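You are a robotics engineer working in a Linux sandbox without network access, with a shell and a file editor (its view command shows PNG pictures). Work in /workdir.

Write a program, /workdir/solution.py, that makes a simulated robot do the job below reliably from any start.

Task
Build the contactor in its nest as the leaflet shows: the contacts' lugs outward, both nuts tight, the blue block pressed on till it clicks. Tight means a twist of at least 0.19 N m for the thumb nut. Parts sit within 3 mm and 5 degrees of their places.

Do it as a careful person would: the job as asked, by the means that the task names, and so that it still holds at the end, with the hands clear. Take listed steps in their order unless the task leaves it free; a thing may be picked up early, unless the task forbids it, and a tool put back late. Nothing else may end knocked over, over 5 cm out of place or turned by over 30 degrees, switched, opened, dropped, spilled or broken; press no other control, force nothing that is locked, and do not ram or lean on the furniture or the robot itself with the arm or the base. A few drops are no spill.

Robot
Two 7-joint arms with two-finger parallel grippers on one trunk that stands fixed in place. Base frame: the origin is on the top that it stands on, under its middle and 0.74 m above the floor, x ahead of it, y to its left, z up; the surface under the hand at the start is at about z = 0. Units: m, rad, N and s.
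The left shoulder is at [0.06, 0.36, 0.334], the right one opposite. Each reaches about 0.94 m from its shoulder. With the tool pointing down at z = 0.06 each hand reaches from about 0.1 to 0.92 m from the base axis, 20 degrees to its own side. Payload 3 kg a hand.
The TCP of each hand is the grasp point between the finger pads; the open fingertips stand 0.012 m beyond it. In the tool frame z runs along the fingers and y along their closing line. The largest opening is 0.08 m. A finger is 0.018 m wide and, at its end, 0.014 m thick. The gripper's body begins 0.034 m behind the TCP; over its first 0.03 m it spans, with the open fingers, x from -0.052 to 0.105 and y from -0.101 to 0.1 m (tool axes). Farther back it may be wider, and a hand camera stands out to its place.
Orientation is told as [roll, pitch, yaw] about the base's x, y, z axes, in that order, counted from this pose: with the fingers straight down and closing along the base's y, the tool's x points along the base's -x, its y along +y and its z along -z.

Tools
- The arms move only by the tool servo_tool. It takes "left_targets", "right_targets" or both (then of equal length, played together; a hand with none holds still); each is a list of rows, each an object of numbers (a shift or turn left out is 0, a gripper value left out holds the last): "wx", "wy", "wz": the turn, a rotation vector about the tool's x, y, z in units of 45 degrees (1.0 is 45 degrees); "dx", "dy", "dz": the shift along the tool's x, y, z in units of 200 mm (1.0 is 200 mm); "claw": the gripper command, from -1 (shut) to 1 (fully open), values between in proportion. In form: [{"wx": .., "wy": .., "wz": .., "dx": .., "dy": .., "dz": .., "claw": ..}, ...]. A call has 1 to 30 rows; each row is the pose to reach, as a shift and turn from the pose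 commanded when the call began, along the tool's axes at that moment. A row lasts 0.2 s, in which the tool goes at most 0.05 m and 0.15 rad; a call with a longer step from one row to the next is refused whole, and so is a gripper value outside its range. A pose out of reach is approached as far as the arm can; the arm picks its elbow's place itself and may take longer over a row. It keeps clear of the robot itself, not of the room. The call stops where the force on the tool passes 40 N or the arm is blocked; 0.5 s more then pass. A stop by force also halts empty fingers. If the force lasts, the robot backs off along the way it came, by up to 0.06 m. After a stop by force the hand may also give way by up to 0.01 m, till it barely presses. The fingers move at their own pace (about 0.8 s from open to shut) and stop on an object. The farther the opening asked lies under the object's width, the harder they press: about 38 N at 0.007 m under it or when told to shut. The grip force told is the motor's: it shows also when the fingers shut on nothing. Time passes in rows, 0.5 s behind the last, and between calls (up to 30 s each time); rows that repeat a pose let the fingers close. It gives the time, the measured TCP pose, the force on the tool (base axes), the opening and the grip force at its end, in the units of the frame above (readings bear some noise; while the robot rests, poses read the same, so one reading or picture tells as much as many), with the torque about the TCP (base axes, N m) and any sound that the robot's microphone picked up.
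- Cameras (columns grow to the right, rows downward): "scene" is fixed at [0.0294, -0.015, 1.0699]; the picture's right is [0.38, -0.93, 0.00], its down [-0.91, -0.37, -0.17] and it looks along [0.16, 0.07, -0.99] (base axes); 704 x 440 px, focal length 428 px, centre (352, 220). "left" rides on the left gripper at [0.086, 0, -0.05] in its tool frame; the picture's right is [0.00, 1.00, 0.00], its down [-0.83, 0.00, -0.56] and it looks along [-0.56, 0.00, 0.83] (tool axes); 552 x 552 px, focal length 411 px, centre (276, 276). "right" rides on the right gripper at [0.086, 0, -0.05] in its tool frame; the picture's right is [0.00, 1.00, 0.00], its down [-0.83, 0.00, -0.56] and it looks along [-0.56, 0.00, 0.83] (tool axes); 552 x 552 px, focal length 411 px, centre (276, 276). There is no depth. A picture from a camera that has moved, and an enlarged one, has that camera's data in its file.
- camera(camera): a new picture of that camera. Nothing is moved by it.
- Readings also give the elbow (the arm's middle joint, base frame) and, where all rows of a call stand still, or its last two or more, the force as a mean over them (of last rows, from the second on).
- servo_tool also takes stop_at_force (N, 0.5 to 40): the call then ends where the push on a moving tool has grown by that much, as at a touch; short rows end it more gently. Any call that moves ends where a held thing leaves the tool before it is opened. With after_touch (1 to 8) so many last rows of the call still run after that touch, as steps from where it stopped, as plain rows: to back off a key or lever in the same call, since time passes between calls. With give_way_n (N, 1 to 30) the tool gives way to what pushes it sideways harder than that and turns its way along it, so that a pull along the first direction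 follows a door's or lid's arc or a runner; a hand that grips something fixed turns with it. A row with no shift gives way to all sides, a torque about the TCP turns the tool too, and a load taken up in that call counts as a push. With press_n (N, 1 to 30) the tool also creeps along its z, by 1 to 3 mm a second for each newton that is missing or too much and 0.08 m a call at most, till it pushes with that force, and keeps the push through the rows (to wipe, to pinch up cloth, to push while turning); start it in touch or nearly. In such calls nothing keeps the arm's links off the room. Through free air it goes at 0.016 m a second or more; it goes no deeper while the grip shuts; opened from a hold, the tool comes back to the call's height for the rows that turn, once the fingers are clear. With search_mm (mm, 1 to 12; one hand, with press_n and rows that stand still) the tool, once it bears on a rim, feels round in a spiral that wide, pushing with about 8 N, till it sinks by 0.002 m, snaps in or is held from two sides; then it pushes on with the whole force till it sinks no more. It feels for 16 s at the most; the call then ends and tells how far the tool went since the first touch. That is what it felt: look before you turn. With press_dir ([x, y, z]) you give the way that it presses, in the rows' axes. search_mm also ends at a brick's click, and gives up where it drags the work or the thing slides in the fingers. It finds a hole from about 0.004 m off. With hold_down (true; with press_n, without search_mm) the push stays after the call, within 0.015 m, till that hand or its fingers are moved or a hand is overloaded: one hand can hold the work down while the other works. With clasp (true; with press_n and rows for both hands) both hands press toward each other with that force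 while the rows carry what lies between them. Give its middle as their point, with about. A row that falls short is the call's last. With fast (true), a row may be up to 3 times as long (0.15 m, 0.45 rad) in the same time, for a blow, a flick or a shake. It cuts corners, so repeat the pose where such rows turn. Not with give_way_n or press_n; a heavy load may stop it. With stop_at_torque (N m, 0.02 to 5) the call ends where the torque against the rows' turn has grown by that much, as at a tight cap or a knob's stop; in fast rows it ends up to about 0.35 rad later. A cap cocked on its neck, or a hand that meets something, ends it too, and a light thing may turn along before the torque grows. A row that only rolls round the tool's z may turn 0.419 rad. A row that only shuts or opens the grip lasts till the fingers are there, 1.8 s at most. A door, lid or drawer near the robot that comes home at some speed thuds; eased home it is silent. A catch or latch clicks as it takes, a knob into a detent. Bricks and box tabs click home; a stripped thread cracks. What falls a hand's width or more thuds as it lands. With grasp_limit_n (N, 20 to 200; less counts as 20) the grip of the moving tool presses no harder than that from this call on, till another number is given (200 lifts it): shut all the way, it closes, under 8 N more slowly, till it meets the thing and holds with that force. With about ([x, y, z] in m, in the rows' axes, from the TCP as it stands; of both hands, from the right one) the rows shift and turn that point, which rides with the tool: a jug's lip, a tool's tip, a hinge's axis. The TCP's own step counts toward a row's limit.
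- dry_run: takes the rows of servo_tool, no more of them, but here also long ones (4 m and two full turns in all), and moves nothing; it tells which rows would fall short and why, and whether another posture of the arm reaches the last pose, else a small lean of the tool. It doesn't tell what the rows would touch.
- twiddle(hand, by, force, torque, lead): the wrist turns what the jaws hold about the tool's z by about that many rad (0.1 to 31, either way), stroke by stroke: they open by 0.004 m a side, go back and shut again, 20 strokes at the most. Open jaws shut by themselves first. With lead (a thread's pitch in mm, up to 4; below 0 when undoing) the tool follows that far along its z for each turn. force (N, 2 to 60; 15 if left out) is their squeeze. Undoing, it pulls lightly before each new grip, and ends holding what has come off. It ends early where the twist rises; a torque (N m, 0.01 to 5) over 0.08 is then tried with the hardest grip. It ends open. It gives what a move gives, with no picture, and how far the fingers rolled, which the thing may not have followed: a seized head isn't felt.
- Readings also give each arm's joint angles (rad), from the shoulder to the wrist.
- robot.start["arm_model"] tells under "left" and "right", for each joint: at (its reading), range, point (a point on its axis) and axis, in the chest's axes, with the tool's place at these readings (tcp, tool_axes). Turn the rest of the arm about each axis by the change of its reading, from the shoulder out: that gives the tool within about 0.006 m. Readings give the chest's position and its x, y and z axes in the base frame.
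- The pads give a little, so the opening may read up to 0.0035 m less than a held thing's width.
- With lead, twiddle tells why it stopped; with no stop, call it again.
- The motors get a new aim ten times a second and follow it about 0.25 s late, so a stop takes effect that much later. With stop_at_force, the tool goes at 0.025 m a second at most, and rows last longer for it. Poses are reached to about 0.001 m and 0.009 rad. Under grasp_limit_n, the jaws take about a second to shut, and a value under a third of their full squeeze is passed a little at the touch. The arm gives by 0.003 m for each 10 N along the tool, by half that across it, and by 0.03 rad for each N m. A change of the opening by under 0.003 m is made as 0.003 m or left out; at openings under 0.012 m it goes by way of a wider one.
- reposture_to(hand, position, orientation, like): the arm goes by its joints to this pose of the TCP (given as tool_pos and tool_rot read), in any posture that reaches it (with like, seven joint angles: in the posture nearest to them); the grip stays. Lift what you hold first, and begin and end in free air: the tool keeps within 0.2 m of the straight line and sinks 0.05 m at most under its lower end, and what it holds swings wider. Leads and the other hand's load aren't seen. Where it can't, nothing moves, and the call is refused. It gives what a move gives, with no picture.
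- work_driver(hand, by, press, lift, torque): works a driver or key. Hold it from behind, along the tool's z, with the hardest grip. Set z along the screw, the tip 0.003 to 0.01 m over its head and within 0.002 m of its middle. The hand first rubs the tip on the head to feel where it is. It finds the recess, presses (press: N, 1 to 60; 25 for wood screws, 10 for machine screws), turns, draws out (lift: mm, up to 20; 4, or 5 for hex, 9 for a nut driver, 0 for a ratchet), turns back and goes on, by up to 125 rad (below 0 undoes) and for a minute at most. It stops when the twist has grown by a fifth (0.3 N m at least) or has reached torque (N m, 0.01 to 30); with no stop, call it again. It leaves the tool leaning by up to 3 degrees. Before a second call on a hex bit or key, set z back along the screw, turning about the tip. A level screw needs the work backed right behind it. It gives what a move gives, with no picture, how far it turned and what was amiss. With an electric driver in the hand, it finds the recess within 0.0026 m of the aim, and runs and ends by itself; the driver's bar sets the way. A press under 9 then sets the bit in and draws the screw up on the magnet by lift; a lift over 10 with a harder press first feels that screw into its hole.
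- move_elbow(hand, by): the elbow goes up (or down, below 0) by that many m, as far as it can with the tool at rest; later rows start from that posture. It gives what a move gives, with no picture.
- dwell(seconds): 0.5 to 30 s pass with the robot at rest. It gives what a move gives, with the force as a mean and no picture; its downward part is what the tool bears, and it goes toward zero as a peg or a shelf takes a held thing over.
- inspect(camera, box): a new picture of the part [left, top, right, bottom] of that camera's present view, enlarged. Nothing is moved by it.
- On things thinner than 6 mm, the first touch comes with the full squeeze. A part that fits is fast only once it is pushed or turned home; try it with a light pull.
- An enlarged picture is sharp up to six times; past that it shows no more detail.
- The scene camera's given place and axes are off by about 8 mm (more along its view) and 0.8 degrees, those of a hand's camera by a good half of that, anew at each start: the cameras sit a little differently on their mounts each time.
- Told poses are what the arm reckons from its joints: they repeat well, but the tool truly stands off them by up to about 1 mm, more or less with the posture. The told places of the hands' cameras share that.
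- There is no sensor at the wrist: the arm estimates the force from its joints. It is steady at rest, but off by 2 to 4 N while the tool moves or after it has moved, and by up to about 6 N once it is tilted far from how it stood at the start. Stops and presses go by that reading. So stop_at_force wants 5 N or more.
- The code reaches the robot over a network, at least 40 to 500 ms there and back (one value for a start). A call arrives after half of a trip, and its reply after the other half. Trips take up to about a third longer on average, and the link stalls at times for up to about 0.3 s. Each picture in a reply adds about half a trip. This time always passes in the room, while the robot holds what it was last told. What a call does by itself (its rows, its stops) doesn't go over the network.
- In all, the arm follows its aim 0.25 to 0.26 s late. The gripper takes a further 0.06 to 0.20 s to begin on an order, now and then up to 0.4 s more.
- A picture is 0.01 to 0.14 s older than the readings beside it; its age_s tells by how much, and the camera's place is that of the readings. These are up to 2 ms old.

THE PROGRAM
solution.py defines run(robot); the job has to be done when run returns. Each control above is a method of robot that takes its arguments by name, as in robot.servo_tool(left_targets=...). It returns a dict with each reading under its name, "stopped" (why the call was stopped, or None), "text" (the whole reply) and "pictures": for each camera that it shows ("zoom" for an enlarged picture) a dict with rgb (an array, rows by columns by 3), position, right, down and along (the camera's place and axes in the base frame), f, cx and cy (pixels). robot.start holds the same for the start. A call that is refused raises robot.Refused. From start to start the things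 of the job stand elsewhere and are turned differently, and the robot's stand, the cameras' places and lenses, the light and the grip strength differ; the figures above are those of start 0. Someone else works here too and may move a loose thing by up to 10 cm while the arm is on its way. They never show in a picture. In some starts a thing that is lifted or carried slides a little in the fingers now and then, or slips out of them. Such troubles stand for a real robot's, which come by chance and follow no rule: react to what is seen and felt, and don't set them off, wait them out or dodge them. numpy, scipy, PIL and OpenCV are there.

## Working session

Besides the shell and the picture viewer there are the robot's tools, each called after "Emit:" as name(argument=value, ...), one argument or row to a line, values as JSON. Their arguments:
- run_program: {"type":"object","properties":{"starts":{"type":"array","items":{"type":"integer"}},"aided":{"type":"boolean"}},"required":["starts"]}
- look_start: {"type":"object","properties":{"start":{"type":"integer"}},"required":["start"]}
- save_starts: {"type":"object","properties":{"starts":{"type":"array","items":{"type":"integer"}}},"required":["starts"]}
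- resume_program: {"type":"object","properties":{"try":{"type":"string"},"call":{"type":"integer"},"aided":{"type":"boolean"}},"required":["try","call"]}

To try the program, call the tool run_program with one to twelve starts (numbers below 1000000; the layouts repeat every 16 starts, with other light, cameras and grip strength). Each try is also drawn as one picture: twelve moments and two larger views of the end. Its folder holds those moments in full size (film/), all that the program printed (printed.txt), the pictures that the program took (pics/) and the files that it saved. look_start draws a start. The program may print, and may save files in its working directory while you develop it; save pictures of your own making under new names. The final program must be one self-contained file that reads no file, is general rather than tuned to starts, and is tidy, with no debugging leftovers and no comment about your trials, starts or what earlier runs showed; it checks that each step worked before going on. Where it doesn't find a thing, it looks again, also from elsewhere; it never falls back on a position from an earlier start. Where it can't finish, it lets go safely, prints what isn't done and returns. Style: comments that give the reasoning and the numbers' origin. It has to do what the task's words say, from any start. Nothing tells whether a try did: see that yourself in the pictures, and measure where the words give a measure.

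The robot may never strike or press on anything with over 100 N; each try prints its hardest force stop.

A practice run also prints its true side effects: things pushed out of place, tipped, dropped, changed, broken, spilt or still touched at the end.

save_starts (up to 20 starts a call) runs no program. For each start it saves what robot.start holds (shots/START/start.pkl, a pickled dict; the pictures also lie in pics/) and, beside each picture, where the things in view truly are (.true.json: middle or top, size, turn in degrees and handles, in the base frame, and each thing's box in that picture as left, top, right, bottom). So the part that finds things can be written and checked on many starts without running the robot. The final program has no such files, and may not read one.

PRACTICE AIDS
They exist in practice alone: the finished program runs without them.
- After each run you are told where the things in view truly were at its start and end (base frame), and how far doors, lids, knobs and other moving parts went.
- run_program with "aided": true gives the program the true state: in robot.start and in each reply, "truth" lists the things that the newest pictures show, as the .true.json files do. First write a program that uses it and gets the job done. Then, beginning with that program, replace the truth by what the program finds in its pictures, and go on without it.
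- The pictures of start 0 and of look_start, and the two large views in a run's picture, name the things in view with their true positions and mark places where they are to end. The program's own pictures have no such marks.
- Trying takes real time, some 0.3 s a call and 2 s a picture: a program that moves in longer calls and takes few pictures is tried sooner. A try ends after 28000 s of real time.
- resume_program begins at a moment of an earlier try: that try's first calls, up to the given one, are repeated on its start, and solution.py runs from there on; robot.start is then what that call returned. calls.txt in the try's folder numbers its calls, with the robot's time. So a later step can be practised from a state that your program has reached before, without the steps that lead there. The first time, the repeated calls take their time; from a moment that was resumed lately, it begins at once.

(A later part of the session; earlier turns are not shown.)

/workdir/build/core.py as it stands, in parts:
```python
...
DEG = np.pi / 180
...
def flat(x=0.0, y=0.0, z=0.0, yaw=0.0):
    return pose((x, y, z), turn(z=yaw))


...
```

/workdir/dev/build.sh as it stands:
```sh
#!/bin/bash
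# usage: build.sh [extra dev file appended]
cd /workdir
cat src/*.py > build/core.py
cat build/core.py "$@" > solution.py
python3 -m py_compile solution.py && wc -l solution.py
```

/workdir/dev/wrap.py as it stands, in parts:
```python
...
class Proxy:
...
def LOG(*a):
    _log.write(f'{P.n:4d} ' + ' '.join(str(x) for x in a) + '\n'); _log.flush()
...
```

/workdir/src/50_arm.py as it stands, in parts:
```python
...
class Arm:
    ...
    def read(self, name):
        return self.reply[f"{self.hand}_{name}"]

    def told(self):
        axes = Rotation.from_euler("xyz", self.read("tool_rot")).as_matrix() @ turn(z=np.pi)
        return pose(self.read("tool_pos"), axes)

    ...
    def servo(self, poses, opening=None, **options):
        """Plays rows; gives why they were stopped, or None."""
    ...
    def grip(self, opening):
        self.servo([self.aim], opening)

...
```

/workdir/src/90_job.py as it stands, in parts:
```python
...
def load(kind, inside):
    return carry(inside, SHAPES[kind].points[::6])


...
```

View /workdir/view/a.png

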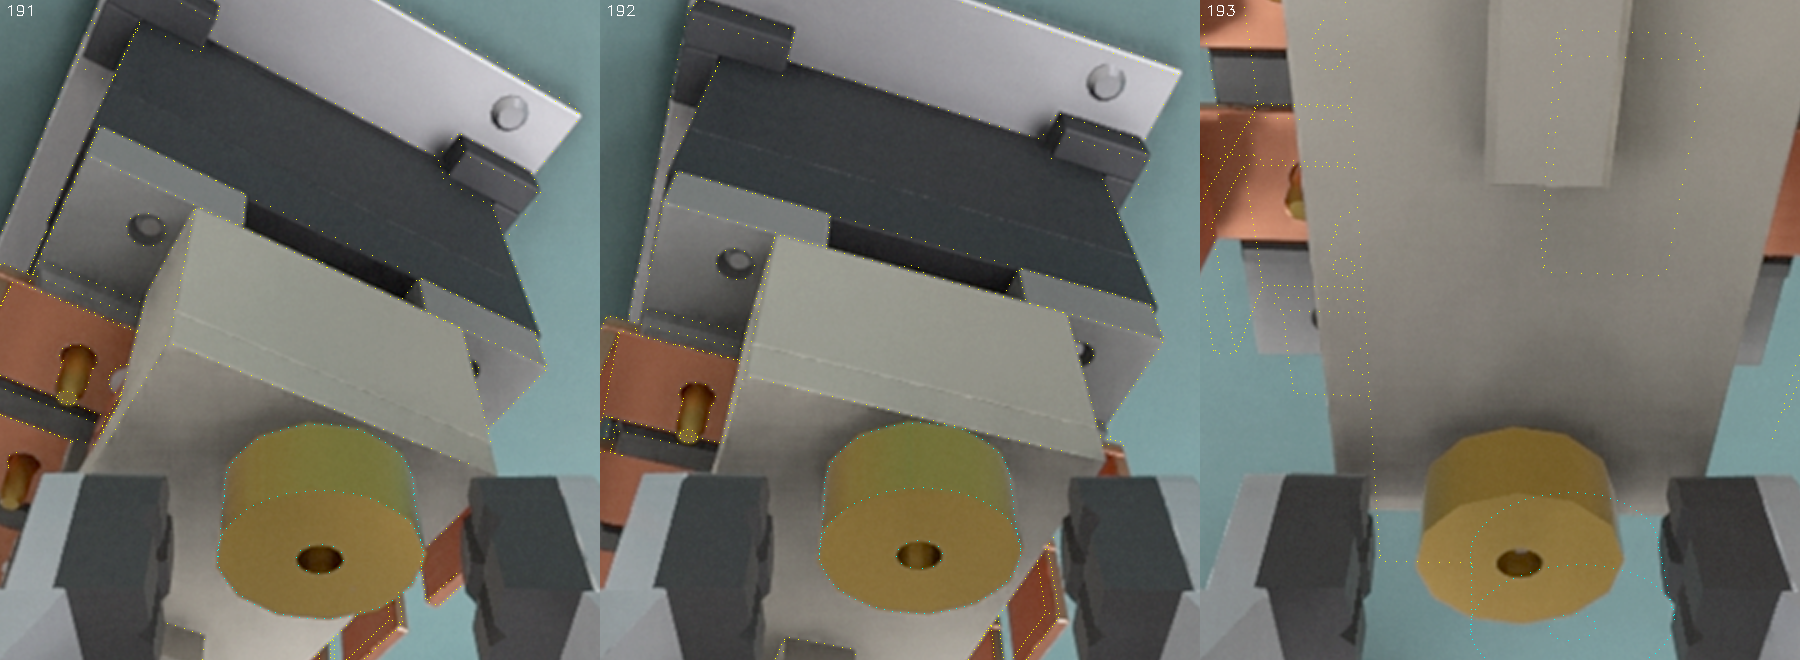

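View /workdir/view/b.png

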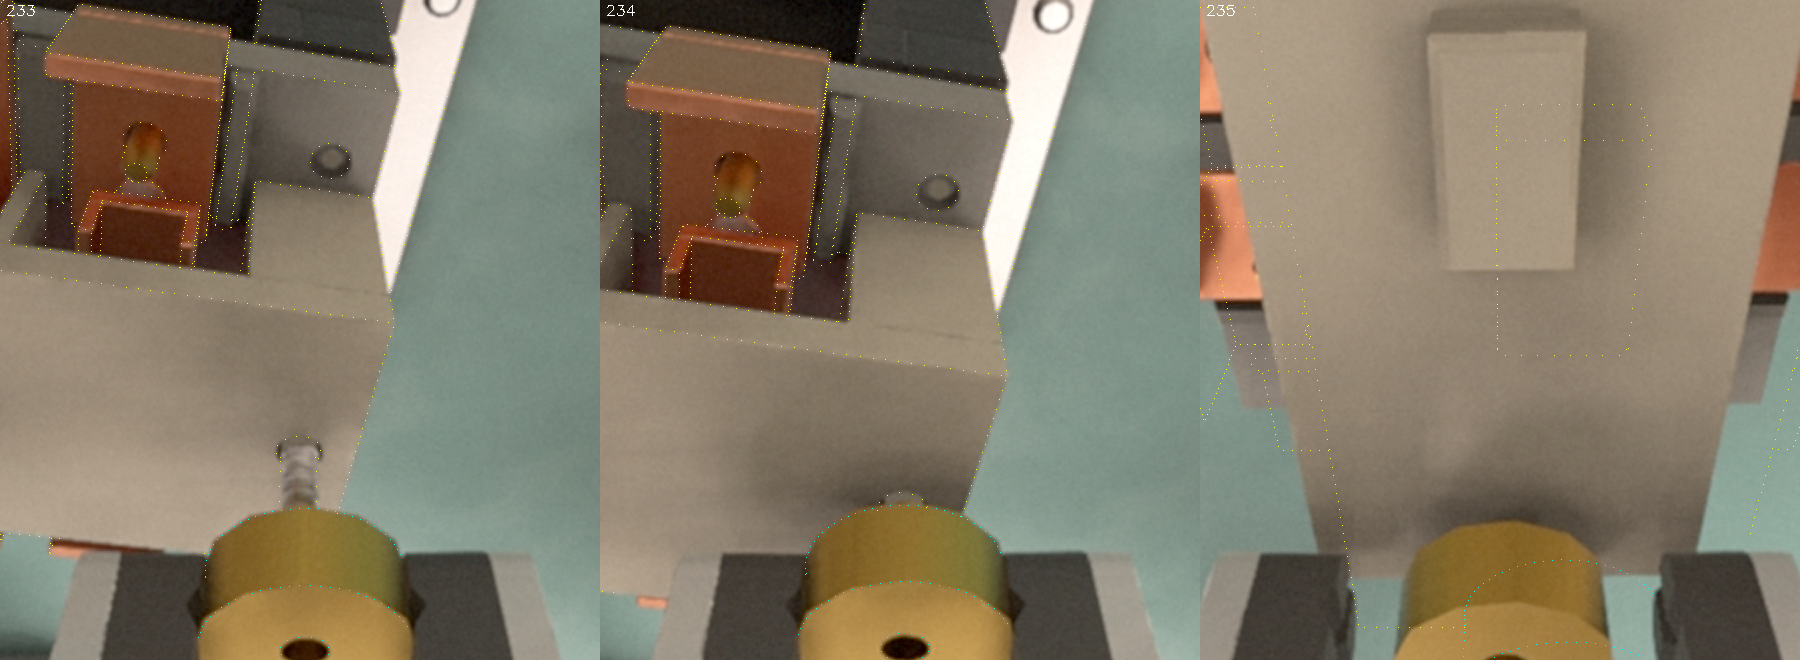

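```bash
cd /workdir && cat > dev/e11.py <<'EOF'
def run(robot):
    global P, _log
    P = Proxy(robot); _log = open('dev.log', 'w')
    P.start = pickle.load(open('/workdir/shots/0/start.pkl', 'rb')); arm = Arm(P, 'left')
    arm.reply = P.dwell(seconds=0.5); arm.aim = arm.told()
    def nut():
        r = P.camera(camera=arm.hand); return [(t['centre'][2], t['yaw']) for t in r.get('truth', []) if 'nut' in t['name'] and t['centre'][2] > 0.1]
    def tw(torque, by=31, force=15, text=False):
        t0 = arm.reply['time']
        r = arm.reply = P.twiddle(hand=arm.hand, by=by, force=force, torque=torque, lead=0.8); arm.aim = arm.told()
        LOG('twiddle', (torque, by, force), r['stopped'], r.get('fingers rolled'), r.get('strokes'), r.get('heard'), 'z %.1f' % (arm.aim[2, 3] * 1e3), 't %.0f' % (r['time'] - t0), nut())
        if text: LOG(r['text'])
    LOG(nut())
    tw(0.3, 2, 15, True)
    tw(0.3, 2, 15)
    tw(0.3, 2, 60)
    tw(0.3, 6, 15)
    tw(0.3, 6, 60)
    tw(0.24, 2, 60)
    tw(0.24, 2, 15)
    tw(0.2, 2, 60)
    tw(0.2, 2, 15)
    arm.grip(0); LOG('grip', arm.read('grasp_force'), arm.opening)
    for i in range(12):
        arm.servo([arm.aim @ flat(yaw=-4 * DEG)] * 4); LOG('roll', arm.read('ft_torque'), arm.read('grasp_force'), arm.opening, nut() if i % 3 == 2 else '')
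    arm.grip(34); arm.servo([arm.aim] * 4); LOG('open', arm.read('ft_torque'))
EOF
dev/build.sh dev/wrap.py dev/e11.py; sed -n '563,570p' runs/024_start4/calls.txt
```

```text
2020 solution.py
563 856.0 s servo_tool
564 890.4 s twiddle
565 890.5 s camera
566 891.9 s servo_tool
567 900.9 s twiddle
568 916.5 s twiddle
569 939.9 s twiddle
570 963.4 s twiddle
```

Emit:
resume_program(
  try="024_start4",
  call=566,
  aided=true,
)

```text
start 4: the program ran to its end; ended at 1093 s after 39 calls; force stops 0; side effects: none; picture: runs/025_start4/film.png
truly, at the start (base frame, m): magnet coil middle [0.458, 0.103, 0.014], turned -66.0 degrees; return spring middle [0.426, 0.015, 0.007], turned -73.0 degrees; contact carrier middle [0.26, 0.304, 0.02], turned -75.0 degrees; contact bridge middle [0.224, -0.189, 0.006], turned 115.0 degrees; contact bridge middle [0.246, -0.261, 0.006], turned 107.0 degrees; contact bridge middle [0.404, -0.061, 0.006], turned -109.0 degrees; terminal rail middle [0.055, 0.173, 0.011], turned -83.0 degrees; fixed contact middle [0.191, -0.314, 0.01], turned -128.0 degrees; fixed contact middle [0.474, -0.121, 0.01], turned -88.0 degrees; fixed contact middle [0.31, -0.106, 0.01], turned 130.0 degrees; terminal rail middle [0.216, 0.421, 0.011], turned -31.0 degrees; fixed contact middle [0.145, -0.084, 0.01], turned -143.0 degrees; fixed contact middle [0.132, 0.039, 0.01], turned 147.0 degrees; fixed contact middle [0.472, -0.057, 0.01], turned 45.0 degrees; arc chute middle [0.391, 0.371, 0.02], turned -156.0 degrees; thumb nut middle [0.086, -0.197, 0.007], turned -88.0 degrees
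truly, at the end (base frame, m): terminal rail middle [0.271, 0.101, 0.077], turned -90.0 degrees; fixed contact middle [0.27, 0.13, 0.086], turned -90.0 degrees; fixed contact middle [0.27, 0.101, 0.086], turned -90.0 degrees; fixed contact middle [0.331, 0.071, 0.085], turned 90.0 degrees; terminal rail middle [0.33, 0.101, 0.077], turned -90.0 degrees; fixed contact middle [0.27, 0.071, 0.086], turned -91.0 degrees; fixed contact middle [0.331, 0.131, 0.085], turned 90.0 degrees; arc chute middle [0.301, 0.101, 0.095], turned -90.0 degrees; thumb nut middle [0.086, -0.197, 0.007], turned -88.0 degrees; thumb nut middle [0.3, 0.042, 0.115], turned 120.0 degrees; auxiliary block middle [0.147, -0.165, 0.013], turned -30.0 degrees; magnet frame middle [0.3, 0.1, 0.063], turned -90.0 degrees; leaflet middle [0.609, 0.1, 0.133], turned -90.0 degrees
```

```bash
cd /workdir && cut -c1-400 runs/025_start4/dev.log
```

```text
   2 []
   4 twiddle (0.3, 2, 15) None 2.007 2 None z 126.5 t 10 []
   4 time: 902.7
left_tool_pos: [0.3014, 0.042, 0.1265]
left_tool_rot: [0.002, 0.005, 2.3]
left_wrist_force: [0.0, 0.0, -0.7]
left_mean force: [-0.4, -0.48, -0.8]
left_ft_torque: [-0.01, -0.05, -0.02]
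left_opening: 0.0384
left_grasp_force: 0.1
left_joint angles: [-0.742, 0.719, 1.503, 2.639, -1.117, 0.815, -2.297]
left_elbow: [0.2721, 0.443, 0.5681]
right_tool_pos: [0.3997, -0.3797, 0.6802]
right_tool_rot: [-0.004, -0.002, 0.0]
right_wrist_force: [0.4, -1.9, -0.1]
right_mean force: [0.28, -1.82, -0.1]
right_ft_torque: [0.12, 0.13, -0.03]
right_opening: 0.0512
right_grasp_force: 0.1
right_joint angles: [-0.038, -0.454, -0.01, 1.602, -0.009, 1.991, -0.052]
right_elbow: [-0.005, -0.358, 0.654]
chest position: [0.0002, -0.0001, 0.3339]
chest axes: [[1.0, 0.0, 0.0], [0.0, 1.0, 0.0], [0.0, 0.0, 1.0]]
fingers rolled: 2.007
strokes: 2
   6 twiddle (0.3, 2, 15) None 2.007 2 None z 126.3 t 16 []
   7    [twiddle stopped: the twist at the wrist rose to the torque asked for]
   8 twiddle (0.3, 2, 60) the twist at the wrist rose to the torque asked for 1.1 2 None z 126.4 t 25 []
  10 twiddle (0.3, 6, 15) None 6.004 3 None z 126.2 t 32 []
  11    [twiddle stopped: the twist at the wrist rose to the torque asked for]
  12 twiddle (0.3, 6, 60) the twist at the wrist rose to the torque asked for 0.297 2 None z 126.1 t 14 []
  13    [twiddle stopped: the twist at the wrist rose to the torque asked for]
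  14 twiddle (0.24, 2, 60) the twist at the wrist rose to the torque asked for 0.035 2 None z 126.1 t 13 []
  15    [twiddle stopped: the twist at the wrist rose to the torque asked for]
  16 twiddle (0.24, 2, 15) the twist at the wrist rose to the torque asked for 1.466 3 None z 125.8 t 23 []
  17    [twiddle stopped: the twist at the wrist rose to the torque asked for]
  18 twiddle (0.2, 2, 60) the twist at the wrist rose to the torque asked for 0.017 2 None z 125.6 t 13 []
  19    [twiddle stopped: the twist at the wrist rose to the torque asked for]
  20 twiddle (0.2, 2, 15) the twist at the wrist rose to the torque asked for 1.588 5 None z 125.5 t 31 []
  21 grip 39.2 23.2
  22 roll [-0.1, 0.01, 0.14] 39.0 23.599999999999998 
  23 roll [0.16, -0.08, 0.14] 39.2 24.0 
  25 roll [0.09, -0.06, 0.18] 38.8 24.0 []
  26 roll [0.15, -0.1, -0.02] 38.8 24.0 
  27 roll [0.12, 0.07, -0.06] 39.1 24.0 
  29 roll [0.12, -0.02, -0.12] 39.0 23.599999999999998 []
  30 roll [0.03, -0.01, -0.22] 39.6 23.2 
  31 roll [-0.03, -0.07, -0.13] 39.1 23.2 
  33 roll [-0.12, -0.16, 0.15] 38.7 23.2 []
  34 roll [0.09, -0.19, 0.25] 38.3 23.2 
  35 roll [-0.01, -0.05, 0.12] 38.6 23.599999999999998 
  37 roll [-0.03, -0.1, 0.13] 39.1 24.0 []
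  39 open [-0.03, -0.04, -0.04]
```

```bash
cd /workdir && python3 - <<'EOF'
s=open('dev/e11.py').read()
a=s.index("    LOG(nut())")
s=s[:a]+'''    r = P.camera(camera='scene'); LOG(list(r.keys()), [(t['name'], t['centre']) for t in r.get('truth', [])])
    LOG(nut())
    tw(0.3, 2, 60)
    tw(0.3, 2, 60)
    tw(0.3, 2, 60)
    tw(0.35, 2, 60)
    tw(0.4, 2, 60)
    tw(0.6, 2, 60)
    tw(0.6, 2, 60)
    tw(0.3, 2, 60)
    tw(0.3, -1, 60)
    tw(0.3, -1, 60)
    tw(0.08, 3, 15)
    tw(0.1, 2, 60)
    tw(0.15, 2, 60)
    tw(0.19, 2, 60)
    tw(0.24, 2, 60)
    tw(0.3, 2, 60)
'''
s=s.replace("r = P.camera(camera=arm.hand); return","r = P.camera(camera='scene'); return")
open('dev/e11.py','w').write(s)
EOF
dev/build.sh dev/wrap.py dev/e11.py
```

```text
2024 solution.py
```

Emit:
resume_program(
  try="024_start4",
  call=566,
  aided=true,
)

```text
start 4: the program ran to its end; ended at 1121 s after 35 calls; force stops 0; side effects: none; picture: runs/026_start4/film.png
truly, at the start (base frame, m): magnet coil middle [0.458, 0.103, 0.014], turned -66.0 degrees; return spring middle [0.426, 0.015, 0.007], turned -73.0 degrees; contact carrier middle [0.26, 0.304, 0.02], turned -75.0 degrees; contact bridge middle [0.224, -0.189, 0.006], turned 115.0 degrees; contact bridge middle [0.246, -0.261, 0.006], turned 107.0 degrees; contact bridge middle [0.404, -0.061, 0.006], turned -109.0 degrees; terminal rail middle [0.055, 0.173, 0.011], turned -83.0 degrees; fixed contact middle [0.191, -0.314, 0.01], turned -128.0 degrees; fixed contact middle [0.474, -0.121, 0.01], turned -88.0 degrees; fixed contact middle [0.31, -0.106, 0.01], turned 130.0 degrees; terminal rail middle [0.216, 0.421, 0.011], turned -31.0 degrees; fixed contact middle [0.145, -0.084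, 0.01], turned -143.0 degrees; fixed contact middle [0.132, 0.039, 0.01], turned 147.0 degrees; fixed contact middle [0.472, -0.057, 0.01], turned 45.0 degrees; arc chute middle [0.391, 0.371, 0.02], turned -156.0 degrees; thumb nut middle [0.086, -0.197, 0.007], turned -88.0 degrees
truly, at the end (base frame, m): contact bridge middle [0.301, 0.13, 0.089], turned 88.0 degrees; contact bridge middle [0.301, 0.099, 0.089], turned 90.0 degrees; contact bridge middle [0.3, 0.07, 0.089], turned -92.0 degrees; terminal rail middle [0.27, 0.101, 0.077], turned -90.0 degrees; fixed contact middle [0.27, 0.101, 0.086], turned -91.0 degrees; fixed contact middle [0.331, 0.071, 0.085], turned 90.0 degrees; terminal rail middle [0.33, 0.1, 0.077], turned -91.0 degrees; fixed contact middle [0.269, 0.071, 0.086], turned -91.0 degrees; fixed contact middle [0.331, 0.101, 0.085], turned 90.0 degrees; fixed contact middle [0.331, 0.13, 0.085], turned 89.0 degrees; arc chute middle [0.301, 0.101, 0.095], turned -90.0 degrees; thumb nut middle [0.086, -0.197, 0.007], turned -88.0 degrees; thumb nut middle [0.3, 0.042, 0.115], turned 122.0 degrees; auxiliary block middle [0.147, -0.165, 0.013], turned -30.0 degrees; magnet frame middle [0.3, 0.1, 0.063], turned -90.0 degrees; leaflet middle [0.609, 0.1, 0.133], turned -90.0 degrees
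```

```bash
cd /workdir && grep -v "^ *[0-9]* *\[twiddle" runs/026_start4/dev.log | cut -c1-700
```

```text
   2 ['stopped', 'text', 'taken', 'truth', 'pictures'] [('contact bridge', [0.301, 0.13, 0.089]), ('contact bridge', [0.301, 0.1, 0.089]), ('contact bridge', [0.301, 0.07, 0.089]), ('terminal rail', [0.271, 0.101, 0.077]), ('fixed contact', [0.27, 0.101, 0.086]), ('fixed contact', [0.332, 0.071, 0.086]), ('terminal rail', [0.33, 0.101, 0.077]), ('fixed contact', [0.27, 0.071, 0.086]), ('fixed contact', [0.332, 0.101, 0.086]), ('fixed contact', [0.331, 0.131, 0.086]), ('arc chute', [0.301, 0.101, 0.095]), ('thumb nut', [0.086, -0.197, 0.007]), ('thumb nut', [0.3, 0.042, 0.115]), ('auxiliary block', [0.147, -0.165, 0.013]), ('magnet frame', [0.3, 0.1, 0.063]), ('leaflet', [0.609, 0.1, 0.133])]
   3 [(0.115, -176.0)]
   5 twiddle (0.3, 2, 60) the twist at the wrist rose to the torque asked for 0.646 2 None z 125.9 t 16 [(0.115, 137.0)]
   7 twiddle (0.3, 2, 60) the twist at the wrist rose to the torque asked for 0.017 2 None z 125.9 t 13 [(0.115, 129.0)]
   9 twiddle (0.3, 2, 60) the twist at the wrist rose to the torque asked for 0.035 2 None z 125.6 t 13 [(0.115, 125.0)]
  11 twiddle (0.35, 2, 60) the twist at the wrist rose to the torque asked for 0.035 2 None z 125.5 t 13 [(0.115, 122.0)]
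  13 twiddle (0.4, 2, 60) the twist at the wrist rose to the torque asked for 0.628 2 None z 125.4 t 15 [(0.115, 120.0)]
  15 twiddle (0.6, 2, 60) None 2.007 2 None z 125.6 t 10 [(0.115, 119.0)]
  17 twiddle (0.6, 2, 60) None 2.007 2 None z 125.2 t 24 [(0.115, 118.0)]
  19 twiddle (0.3, 2, 60) the twist at the wrist rose to the torque asked for 0.75 2 None z 125.0 t 24 [(0.115, 117.0)]
  21 twiddle (0.3, -1, 60) the twist at the wrist rose to the torque asked for -0.035 2 None z 124.7 t 13 [(0.115, 121.0)]
  23 twiddle (0.3, -1, 60) the twist at the wrist rose to the torque asked for -0.035 2 None z 124.5 t 13 [(0.115, 127.0)]
  25 twiddle (0.08, 3, 15) the twist at the wrist rose to the torque asked for 0.0 2 None z 124.3 t 12 [(0.115, 127.0)]
  27 twiddle (0.1, 2, 60) the twist at the wrist rose to the torque asked for 0.0 2 None z 124.1 t 12 [(0.115, 126.0)]
  29 twiddle (0.15, 2, 60) the twist at the wrist rose to the torque asked for 0.017 2 None z 124.0 t 12 [(0.115, 126.0)]
  31 twiddle (0.19, 2, 60) the twist at the wrist rose to the torque asked for 0.0 2 None z 123.9 t 13 [(0.115, 124.0)]
  33 twiddle (0.24, 2, 60) the twist at the wrist rose to the torque asked for 0.017 2 None z 123.9 t 13 [(0.115, 123.0)]
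  35 twiddle (0.3, 2, 60) the twist at the wrist rose to the torque asked for 0.017 2 None z 123.8 t 13 [(0.115, 122.0)]
```

```bash
cd /workdir && awk '/PICK bridge/{f=1} f' runs/024_start14/dev.log | grep -v "checkpoint\|held" | sed 's/\[servo_tool stopped: stopped in row \([0-9]*\) ([a-z]* hand): the force on the tool changed.*/[touch \1]/; s/  */ /g' | cut -c1-150 | head -120
```

```text
 87 PICK bridge right (197,211,0) 31d w 15.8 hand (203,202,19) -59d tilt 15 -> MAT (120,100,0) 0d drop None rest 0 0
 95 took 0.5 -0.6 -0.5 -0.1 0.1 -0.5 z 0.3 sup 0.83 open 15.1 pic 33
 102 [touch 5]
 107 PICK coil right (116,178,-0) 12d w 42 hand (117,172,34) -78d -> (0,0,12) -90d drop 0.0 rest 0 0
 114 took 0.1 -0.5 -0.5 -0.4 -0.3 -0.3 z 0.2 sup 0.82 open 41.7 pic 37
 119 off -2.8 -1.0 47.3 -3.0 0.1 0.7 frame sup 0.78 F [1.6, -1.7, 0.8]
 121 off 0.1 -1.2 41.4 0.1 -0.0 0.2 frame sup 0.74 F [2.9, -0.5, -0.7]
 123 off 0.5 0.7 36.8 0.1 -0.0 0.2 frame sup 0.77 F [1.9, -1.1, 0.1]
 125 off 0.0 -0.6 36.3 0.1 -0.0 0.1 frame sup 0.77 F [0.4, 0.0, 0.7]
 127 off 0.4 0.1 0.1 -0.1 -0.0 0.2 frame sup 0.79 F [-0.6, -0.7, 3.5]
 130 SITS coil -0.1 -0.1 0.9 0.6 0.1 -0.8 sup 0.85 pic 43
 133 PICK rail right (324,375,0) 4d w 65 hand (324,373,29) -86d tilt 15 -> MAT (420,40,0) -60d drop None rest 0 0
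 138 [touch 3]
 140 took -0.2 -0.6 -0.1 -0.0 0.1 0.2 z 0.6 sup 0.71 open 63.8 pic 45
 142 RECOVER at (325,374,68) -87d tilt 15 gripping False
 146 new rail (324,376,0) 3d rest 0 pic 46
 149 PICK rail right (324,376,0) 3d w 65 hand (324,374,29) -87d tilt 15 -> MAT (420,40,0) -60d drop None rest 0 0
 152 gone rail (275,486,0) 33d pic 47
 152 new rail (276,486,0) 33d rest 0 pic 47
 152 reconsider rail rest 0 pic 47
 156 took -0.3 -0.6 -0.2 -0.1 0.0 0.4 z 0.6 sup 0.70 open 63.8 pic 48
 168 PICK spring right (189,366,-0) -0d w 31.6 hand (193,366,19) -0d tilt 27 -> MAT (160,-80,0) 30d drop None rest 0 0
 171 gone spring (189,366,-0) -0d pic 51
 171 new spring (193,367,0) -0d rest 0 pic 51
 173 PICK spring right (193,367,0) -0d w 31.6 hand (197,367,19) -0d tilt 27 -> MAT (160,-80,0) 30d drop None rest 0 0
 176 gone spring (193,367,0) -0d pic 52
 176 new spring (191,368,0) 0d rest 0 pic 52
 178 PICK spring right (191,368,0) 0d w 31.6 hand (194,368,19) 0d tilt 27 -> MAT (160,-80,0) 30d drop None rest 0 0
 185 took -2.2 -1.0 -0.3 0.3 -0.0 -0.0 z 0.2 sup 0.67 open 30.3 pic 54
 190 >> Setback: the spring has turned in the fingers
 190 RECOVER at (163,-78,44) 30d tilt 27 gripping True
 195 gone bridge (115,13,0) 161d pic 56
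 195 new bridge (115,14,0) 160d rest 0 pic 56
 197 [touch 4]
 200 gone spring (240,-80,0) 0d pic 57
 200 new spring (242,-79,0) 0d rest 0 pic 57
 201 PICK spring right (242,-79,0) 0d w 31.6 hand (242,-79,16) -40d -> (0,0,40) -100d drop 0.0 rest 0 0
 208 took 0.5 -1.1 -0.1 0.0 0.3 0.0 z 0.2 sup 0.64 open 30.6 pic 59
 212 off -2.3 -1.6 21.9 0.2 -0.0 0.5 frame sup 0.85 F [-0.3, -0.4, 3.1]
 214 off 0.6 0.5 13.6 0.2 -0.1 -0.0 frame sup 0.82 F [-0.6, -0.8, 2.7]
 216 off -0.2 -0.1 8.7 0.3 -0.0 -0.0 frame sup 0.83 F [0.6, -1.2, 3.9]
 217 [touch 7]
 218 off 0.1 -0.4 0.3 -0.4 0.2 -0.0 frame sup 0.85 F [-0.1, -0.6, 4.6]
 221 SITS spring -1.2 0.7 -1.0 -1.8 2.8 0.0 sup 0.70 pic 64
 225 PICK carrier right (270,289,0) 66d w 17.8 hand (270,289,28) -114d -> (0,-0,54) 0d drop 0.0 rest 0 0
 233 took 0.9 -0.6 -0.0 0.5 -0.2 -0.3 z 0.8 sup 0.80 open 17.7 pic 66
 238 off -1.7 1.2 67.8 -0.5 0.7 0.4 frame sup 0.81 F [-0.7, -1.0, 2.6]
 240 off -0.6 0.5 11.9 -0.3 -0.1 -0.0 frame sup 0.83 F [0.9, -0.2, 1.1]
 242 off 0.4 -0.3 7.4 0.2 0.1 0.0 frame sup 0.81 F [-1.7, -0.7, 2.9]
 244 off 0.4 0.1 0.1 0.2 0.1 -0.0 frame sup 0.82 F [2.5, 1.4, 2.2]
 247 SITS carrier 0.2 -0.1 0.8 0.1 0.0 -0.2 sup 0.72 pic 71
 248 PICK rail right (420,41,0) -60d w 65 hand (420,41,27) -150d -> (0,-30,66) 180d drop 0.0 rest 0 0
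 251 reconsider rail rest 0 pic 72
 255 took -0.1 -0.6 -0.2 -0.0 0.1 0.0 z 0.5 sup 0.75 open 64.0 pic 73
 259 off -0.0 -1.6 33.6 0.3 0.0 1.1 frame sup 0.80 F [-3.0, -0.7, 2.3]
 261 off -0.0 0.3 14.8 -0.1 -0.2 -0.2 frame sup 0.81 F [-2.1, -0.9, 2.8]
 263 off 0.0 0.3 10.6 -0.1 -0.3 -0.3 frame sup 0.86 F [-0.2, -1.2, 1.9]
 264 [touch 8]
 265 off -0.3 0.3 0.1 -0.4 0.1 0.2 frame sup 0.89 F [-1.8, -0.7, 3.0]
 268 SITS rail 0.2 0.2 0.0 0.1 -0.1 0.1 sup 0.81 pic 78
 274 PICK rail left (276,486,0) 33d w 25.9 hand (279,488,18) -147d tilt 30 -> MAT (300,280,0) 30d drop None rest 0 0
 277 reconsider rail rest 0 pic 79
 281 took 2.1 0.6 -0.7 0.3 0.0 0.5 z 0.9 sup 0.81 open 25.3 pic 80
 287 [touch 5]
 294 PICK rail right (300,280,0) 30d w 65 hand (300,280,27) -60d -> (0,30,66) 0d drop 0.0 rest 0 0
 298 reconsider rail rest 0 pic 83
 302 took 0.4 -0.5 -0.7 -0.1 0.1 0.2 z 0.7 sup 0.80 open 63.8 pic 84
 307 off -0.8 1.7 33.1 -0.1 0.1 0.5 frame sup 0.83 F [0.2, -0.1, 0.7]
 309 off 0.3 -0.9 16.2 0.1 0.1 0.6 frame sup 0.83 F [0.6, 0.2, -0.4]
 311 off 0.8 0.5 10.4 0.2 0.1 0.1 frame sup 0.82 F [-0.2, 0.4, 1.8]
 313 off -0.5 0.7 11.3 0.2 0.1 0.1 frame sup 0.79 F [-0.2, 1.6, 1.1]
 315 off -0.1 -0.2 11.1 0.2 0.2 0.1 frame sup 0.81 F [-0.6, 0.9, 2.2]
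 317 off 0.1 -0.3 0.0 -0.2 -0.1 0.0 frame sup 0.88 F [-1.2, -0.4, 5.2]
 320 SITS rail -0.4 -0.2 -0.1 -0.2 -0.1 0.0 sup 0.75 pic 91
 321 PICK contact right (383,-131,-0) 40d w 2.9 hand (394,-143,24) -140d -> (0,-30,76) 0d drop 0.001 rest 0 0
 328 took -0.9 -0.9 -0.0 -0.1 0.1 0.4 z -0.0 sup 0.83 open 2.2 pic 93
 332 off 0.8 3.1 25.8 -0.4 0.3 1.0 frame sup 0.78 F [1.0, 1.1, 0.9]
 334 off -0.1 -0.1 19.5 0.2 -0.3 0.1 frame sup 0.87 F [-0.1, 1.5, 3.9]
 336 off -0.3 -0.0 14.8 0.3 0.5 0.1 frame sup 0.79 F [-0.3, -0.8, 1.9]
 338 off 0.5 -0.0 1.0 -0.2 -0.1 0.4 frame sup 0.86 F [2.3, 0.7, 2.2]
 341 SITS contact -3.3 -0.9 3.5 0.9 -0.2 -0.3 sup 0.75 pic 98
 344 SITS contact -0.5 -0.6 -0.0 0.6 -0.3 -0.8 sup 0.86 pic 99
 345 PICK contact right (315,-121,0) -117d w 2.9 hand (300,-114,24) -117d -> (0,30,76) 180d drop 0.001 rest 0 0
 352 took -0.9 -0.8 0.1 -0.1 0.2 1.1 z 0.3 sup 0.73 open 2.2 pic 101
 356 off -1.7 -2.2 27.6 -0.3 -0.2 1.6 frame sup 0.81 F [-0.7, 0.5, 1.0]
 358 off -0.5 0.1 18.8 0.0 -0.0 0.3 frame sup 0.87 F [-0.6, 0.5, 2.0]
 360 off -0.3 0.1 14.7 -0.0 0.0 -0.3 frame sup 0.85 F [-1.3, 0.9, 3.2]
 362 off -0.7 0.1 0.8 -0.1 0.0 0.2 frame sup 0.91 F [-1.3, 0.2, 1.7]
 365 SITS contact 1.4 0.6 0.8 0.2 1.0 -0.7 sup 0.77 pic 106
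 370 PICK contact left (241,-138,-0) 60d w 2.9 hand (256,-146,24) 60d -> (-30,-30,76) -0d drop 0.001 rest 0 0
 378 took -0.9 0.9 -0.6 -0.3 0.0 -0.3 z 0.1 sup 0.74 open 2.2 pic 108
 382 off -0.0 1.3 25.6 -0.8 0.2 -0.6 frame sup 0.77 F [0.4, 0.6, 2.3]
 384 off -0.3 -1.3 18.6 -0.3 -0.1 -0.1 frame sup 0.85 F [-0.9, 0.3, 1.2]
 386 off -0.2 0.2 14.4 0.5 -0.2 -0.2 frame sup 0.86 F [1.3, -0.2, 1.5]
 388 off -0.9 0.1 1.7 -0.2 0.0 -0.2 frame sup 0.89 F [-0.5, -2.4, 2.4]
 391 SITS contact 0.8 -1.0 0.9 -0.2 0.2 0.5 sup 0.87 pic 113
 392 PICK contact left (355,-282,0) 66d w 2.9 hand (370,-288,24) 66d -> (30,-30,76) -0d drop 0.001 rest 0 0
 401 took -0.5 0.8 -0.8 0.2 0.0 -0.6 z 0.2 sup 0.86 open 1.9 pic 116
 405 off 0.2 0.9 25.7 -0.1 -0.0 -0.7 frame sup 0.73 F [-0.8, 1.0, 1.2]
 407 off -0.4 -0.4 19.2 -0.1 0.2 -0.2 frame sup 0.80 F [-0.4, 0.5, 1.7]
 409 off -0.6 -0.3 14.6 -0.1 0.1 -0.2 frame sup 0.78 F [0.2, 0.5, 1.5]
 410 [touch 9]
 411 off -0.2 -0.3 3.2 0.1 0.2 -0.4 frame sup 0.78 F [-0.7, -0.2, 1.6]
 413 off -0.1 -0.2 14.4 0.1 0.2 -0.3 frame sup 0.77 F [1.1, 0.0, 1.1]
 415 off -0.3 -0.2 2.6 0.1 0.1 0.2 frame sup 0.78 F [-0.7, 1.1, 2.0]
 417 off -0.4 -0.0 13.7 -0.1 0.2 0.3 frame sup 0.75 F [1.3, 0.1, 1.4]
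 419 off 1.2 -0.6 14.7 0.1 0.1 -0.2 frame sup 0.74 F [-0.1, 0.9, -0.2]
 420 [touch 5]
 421 off 0.2 -0.1 10.4 0.3 0.2 -0.0 frame sup 0.76 F [0.9, -0.5, 1.5]
 423 off 1.1 0.2 14.6 0.2 0.2 -0.1 frame sup 0.75 F [1.7, 0.2, 0.7]
 425 off -0.6 -0.6 14.5 0.2 0.2 -0.2 frame sup 0.79 F [-0.8, 0.7, -0.9]
 427 off -0.5 0.6 1.9 0.3 0.2 -0.2 frame sup 0.69 F [0.8, 0.5, 0.1]
 430 SITS contact 0.3 -0.2 0.2 0.1 -0.1 0.8 sup 0.84 pic 129
 431 PICK contact left (369,251,0) -83d w 2.9 hand (352,249,24) 97d -> (-30,30,76) 180d drop 0.001 rest 0 0
 438 took 0.0 0.8 0.9 0.1 -0.4 -0.4 z 0.7 sup 0.88 open 2.2 pic 131
 442 off -1.2 -2.3 27.3 0.0 0.6 -0.6 frame sup 0.78 F [-1.0, 1.3, 1.5]
 444 off 0.2 -1.4 20.0 0.4 0.2 -0.3 frame sup 0.76 F [0.1, -0.6, 2.2]
 446 off 0.0 1.5 13.9 -0.1 0.1 0.2 frame sup 0.89 F [1.5, 0.0, 1.6]
 448 off -0.2 -0.9 14.7 -0.3 0.7 0.2 frame sup 0.80 F [0.3, 0.7, 1.0]
 450 off -0.2 0.4 14.1 0.0 0.0 0.2 frame sup 0.86 F [-0.8, -0.5, 1.1]
```

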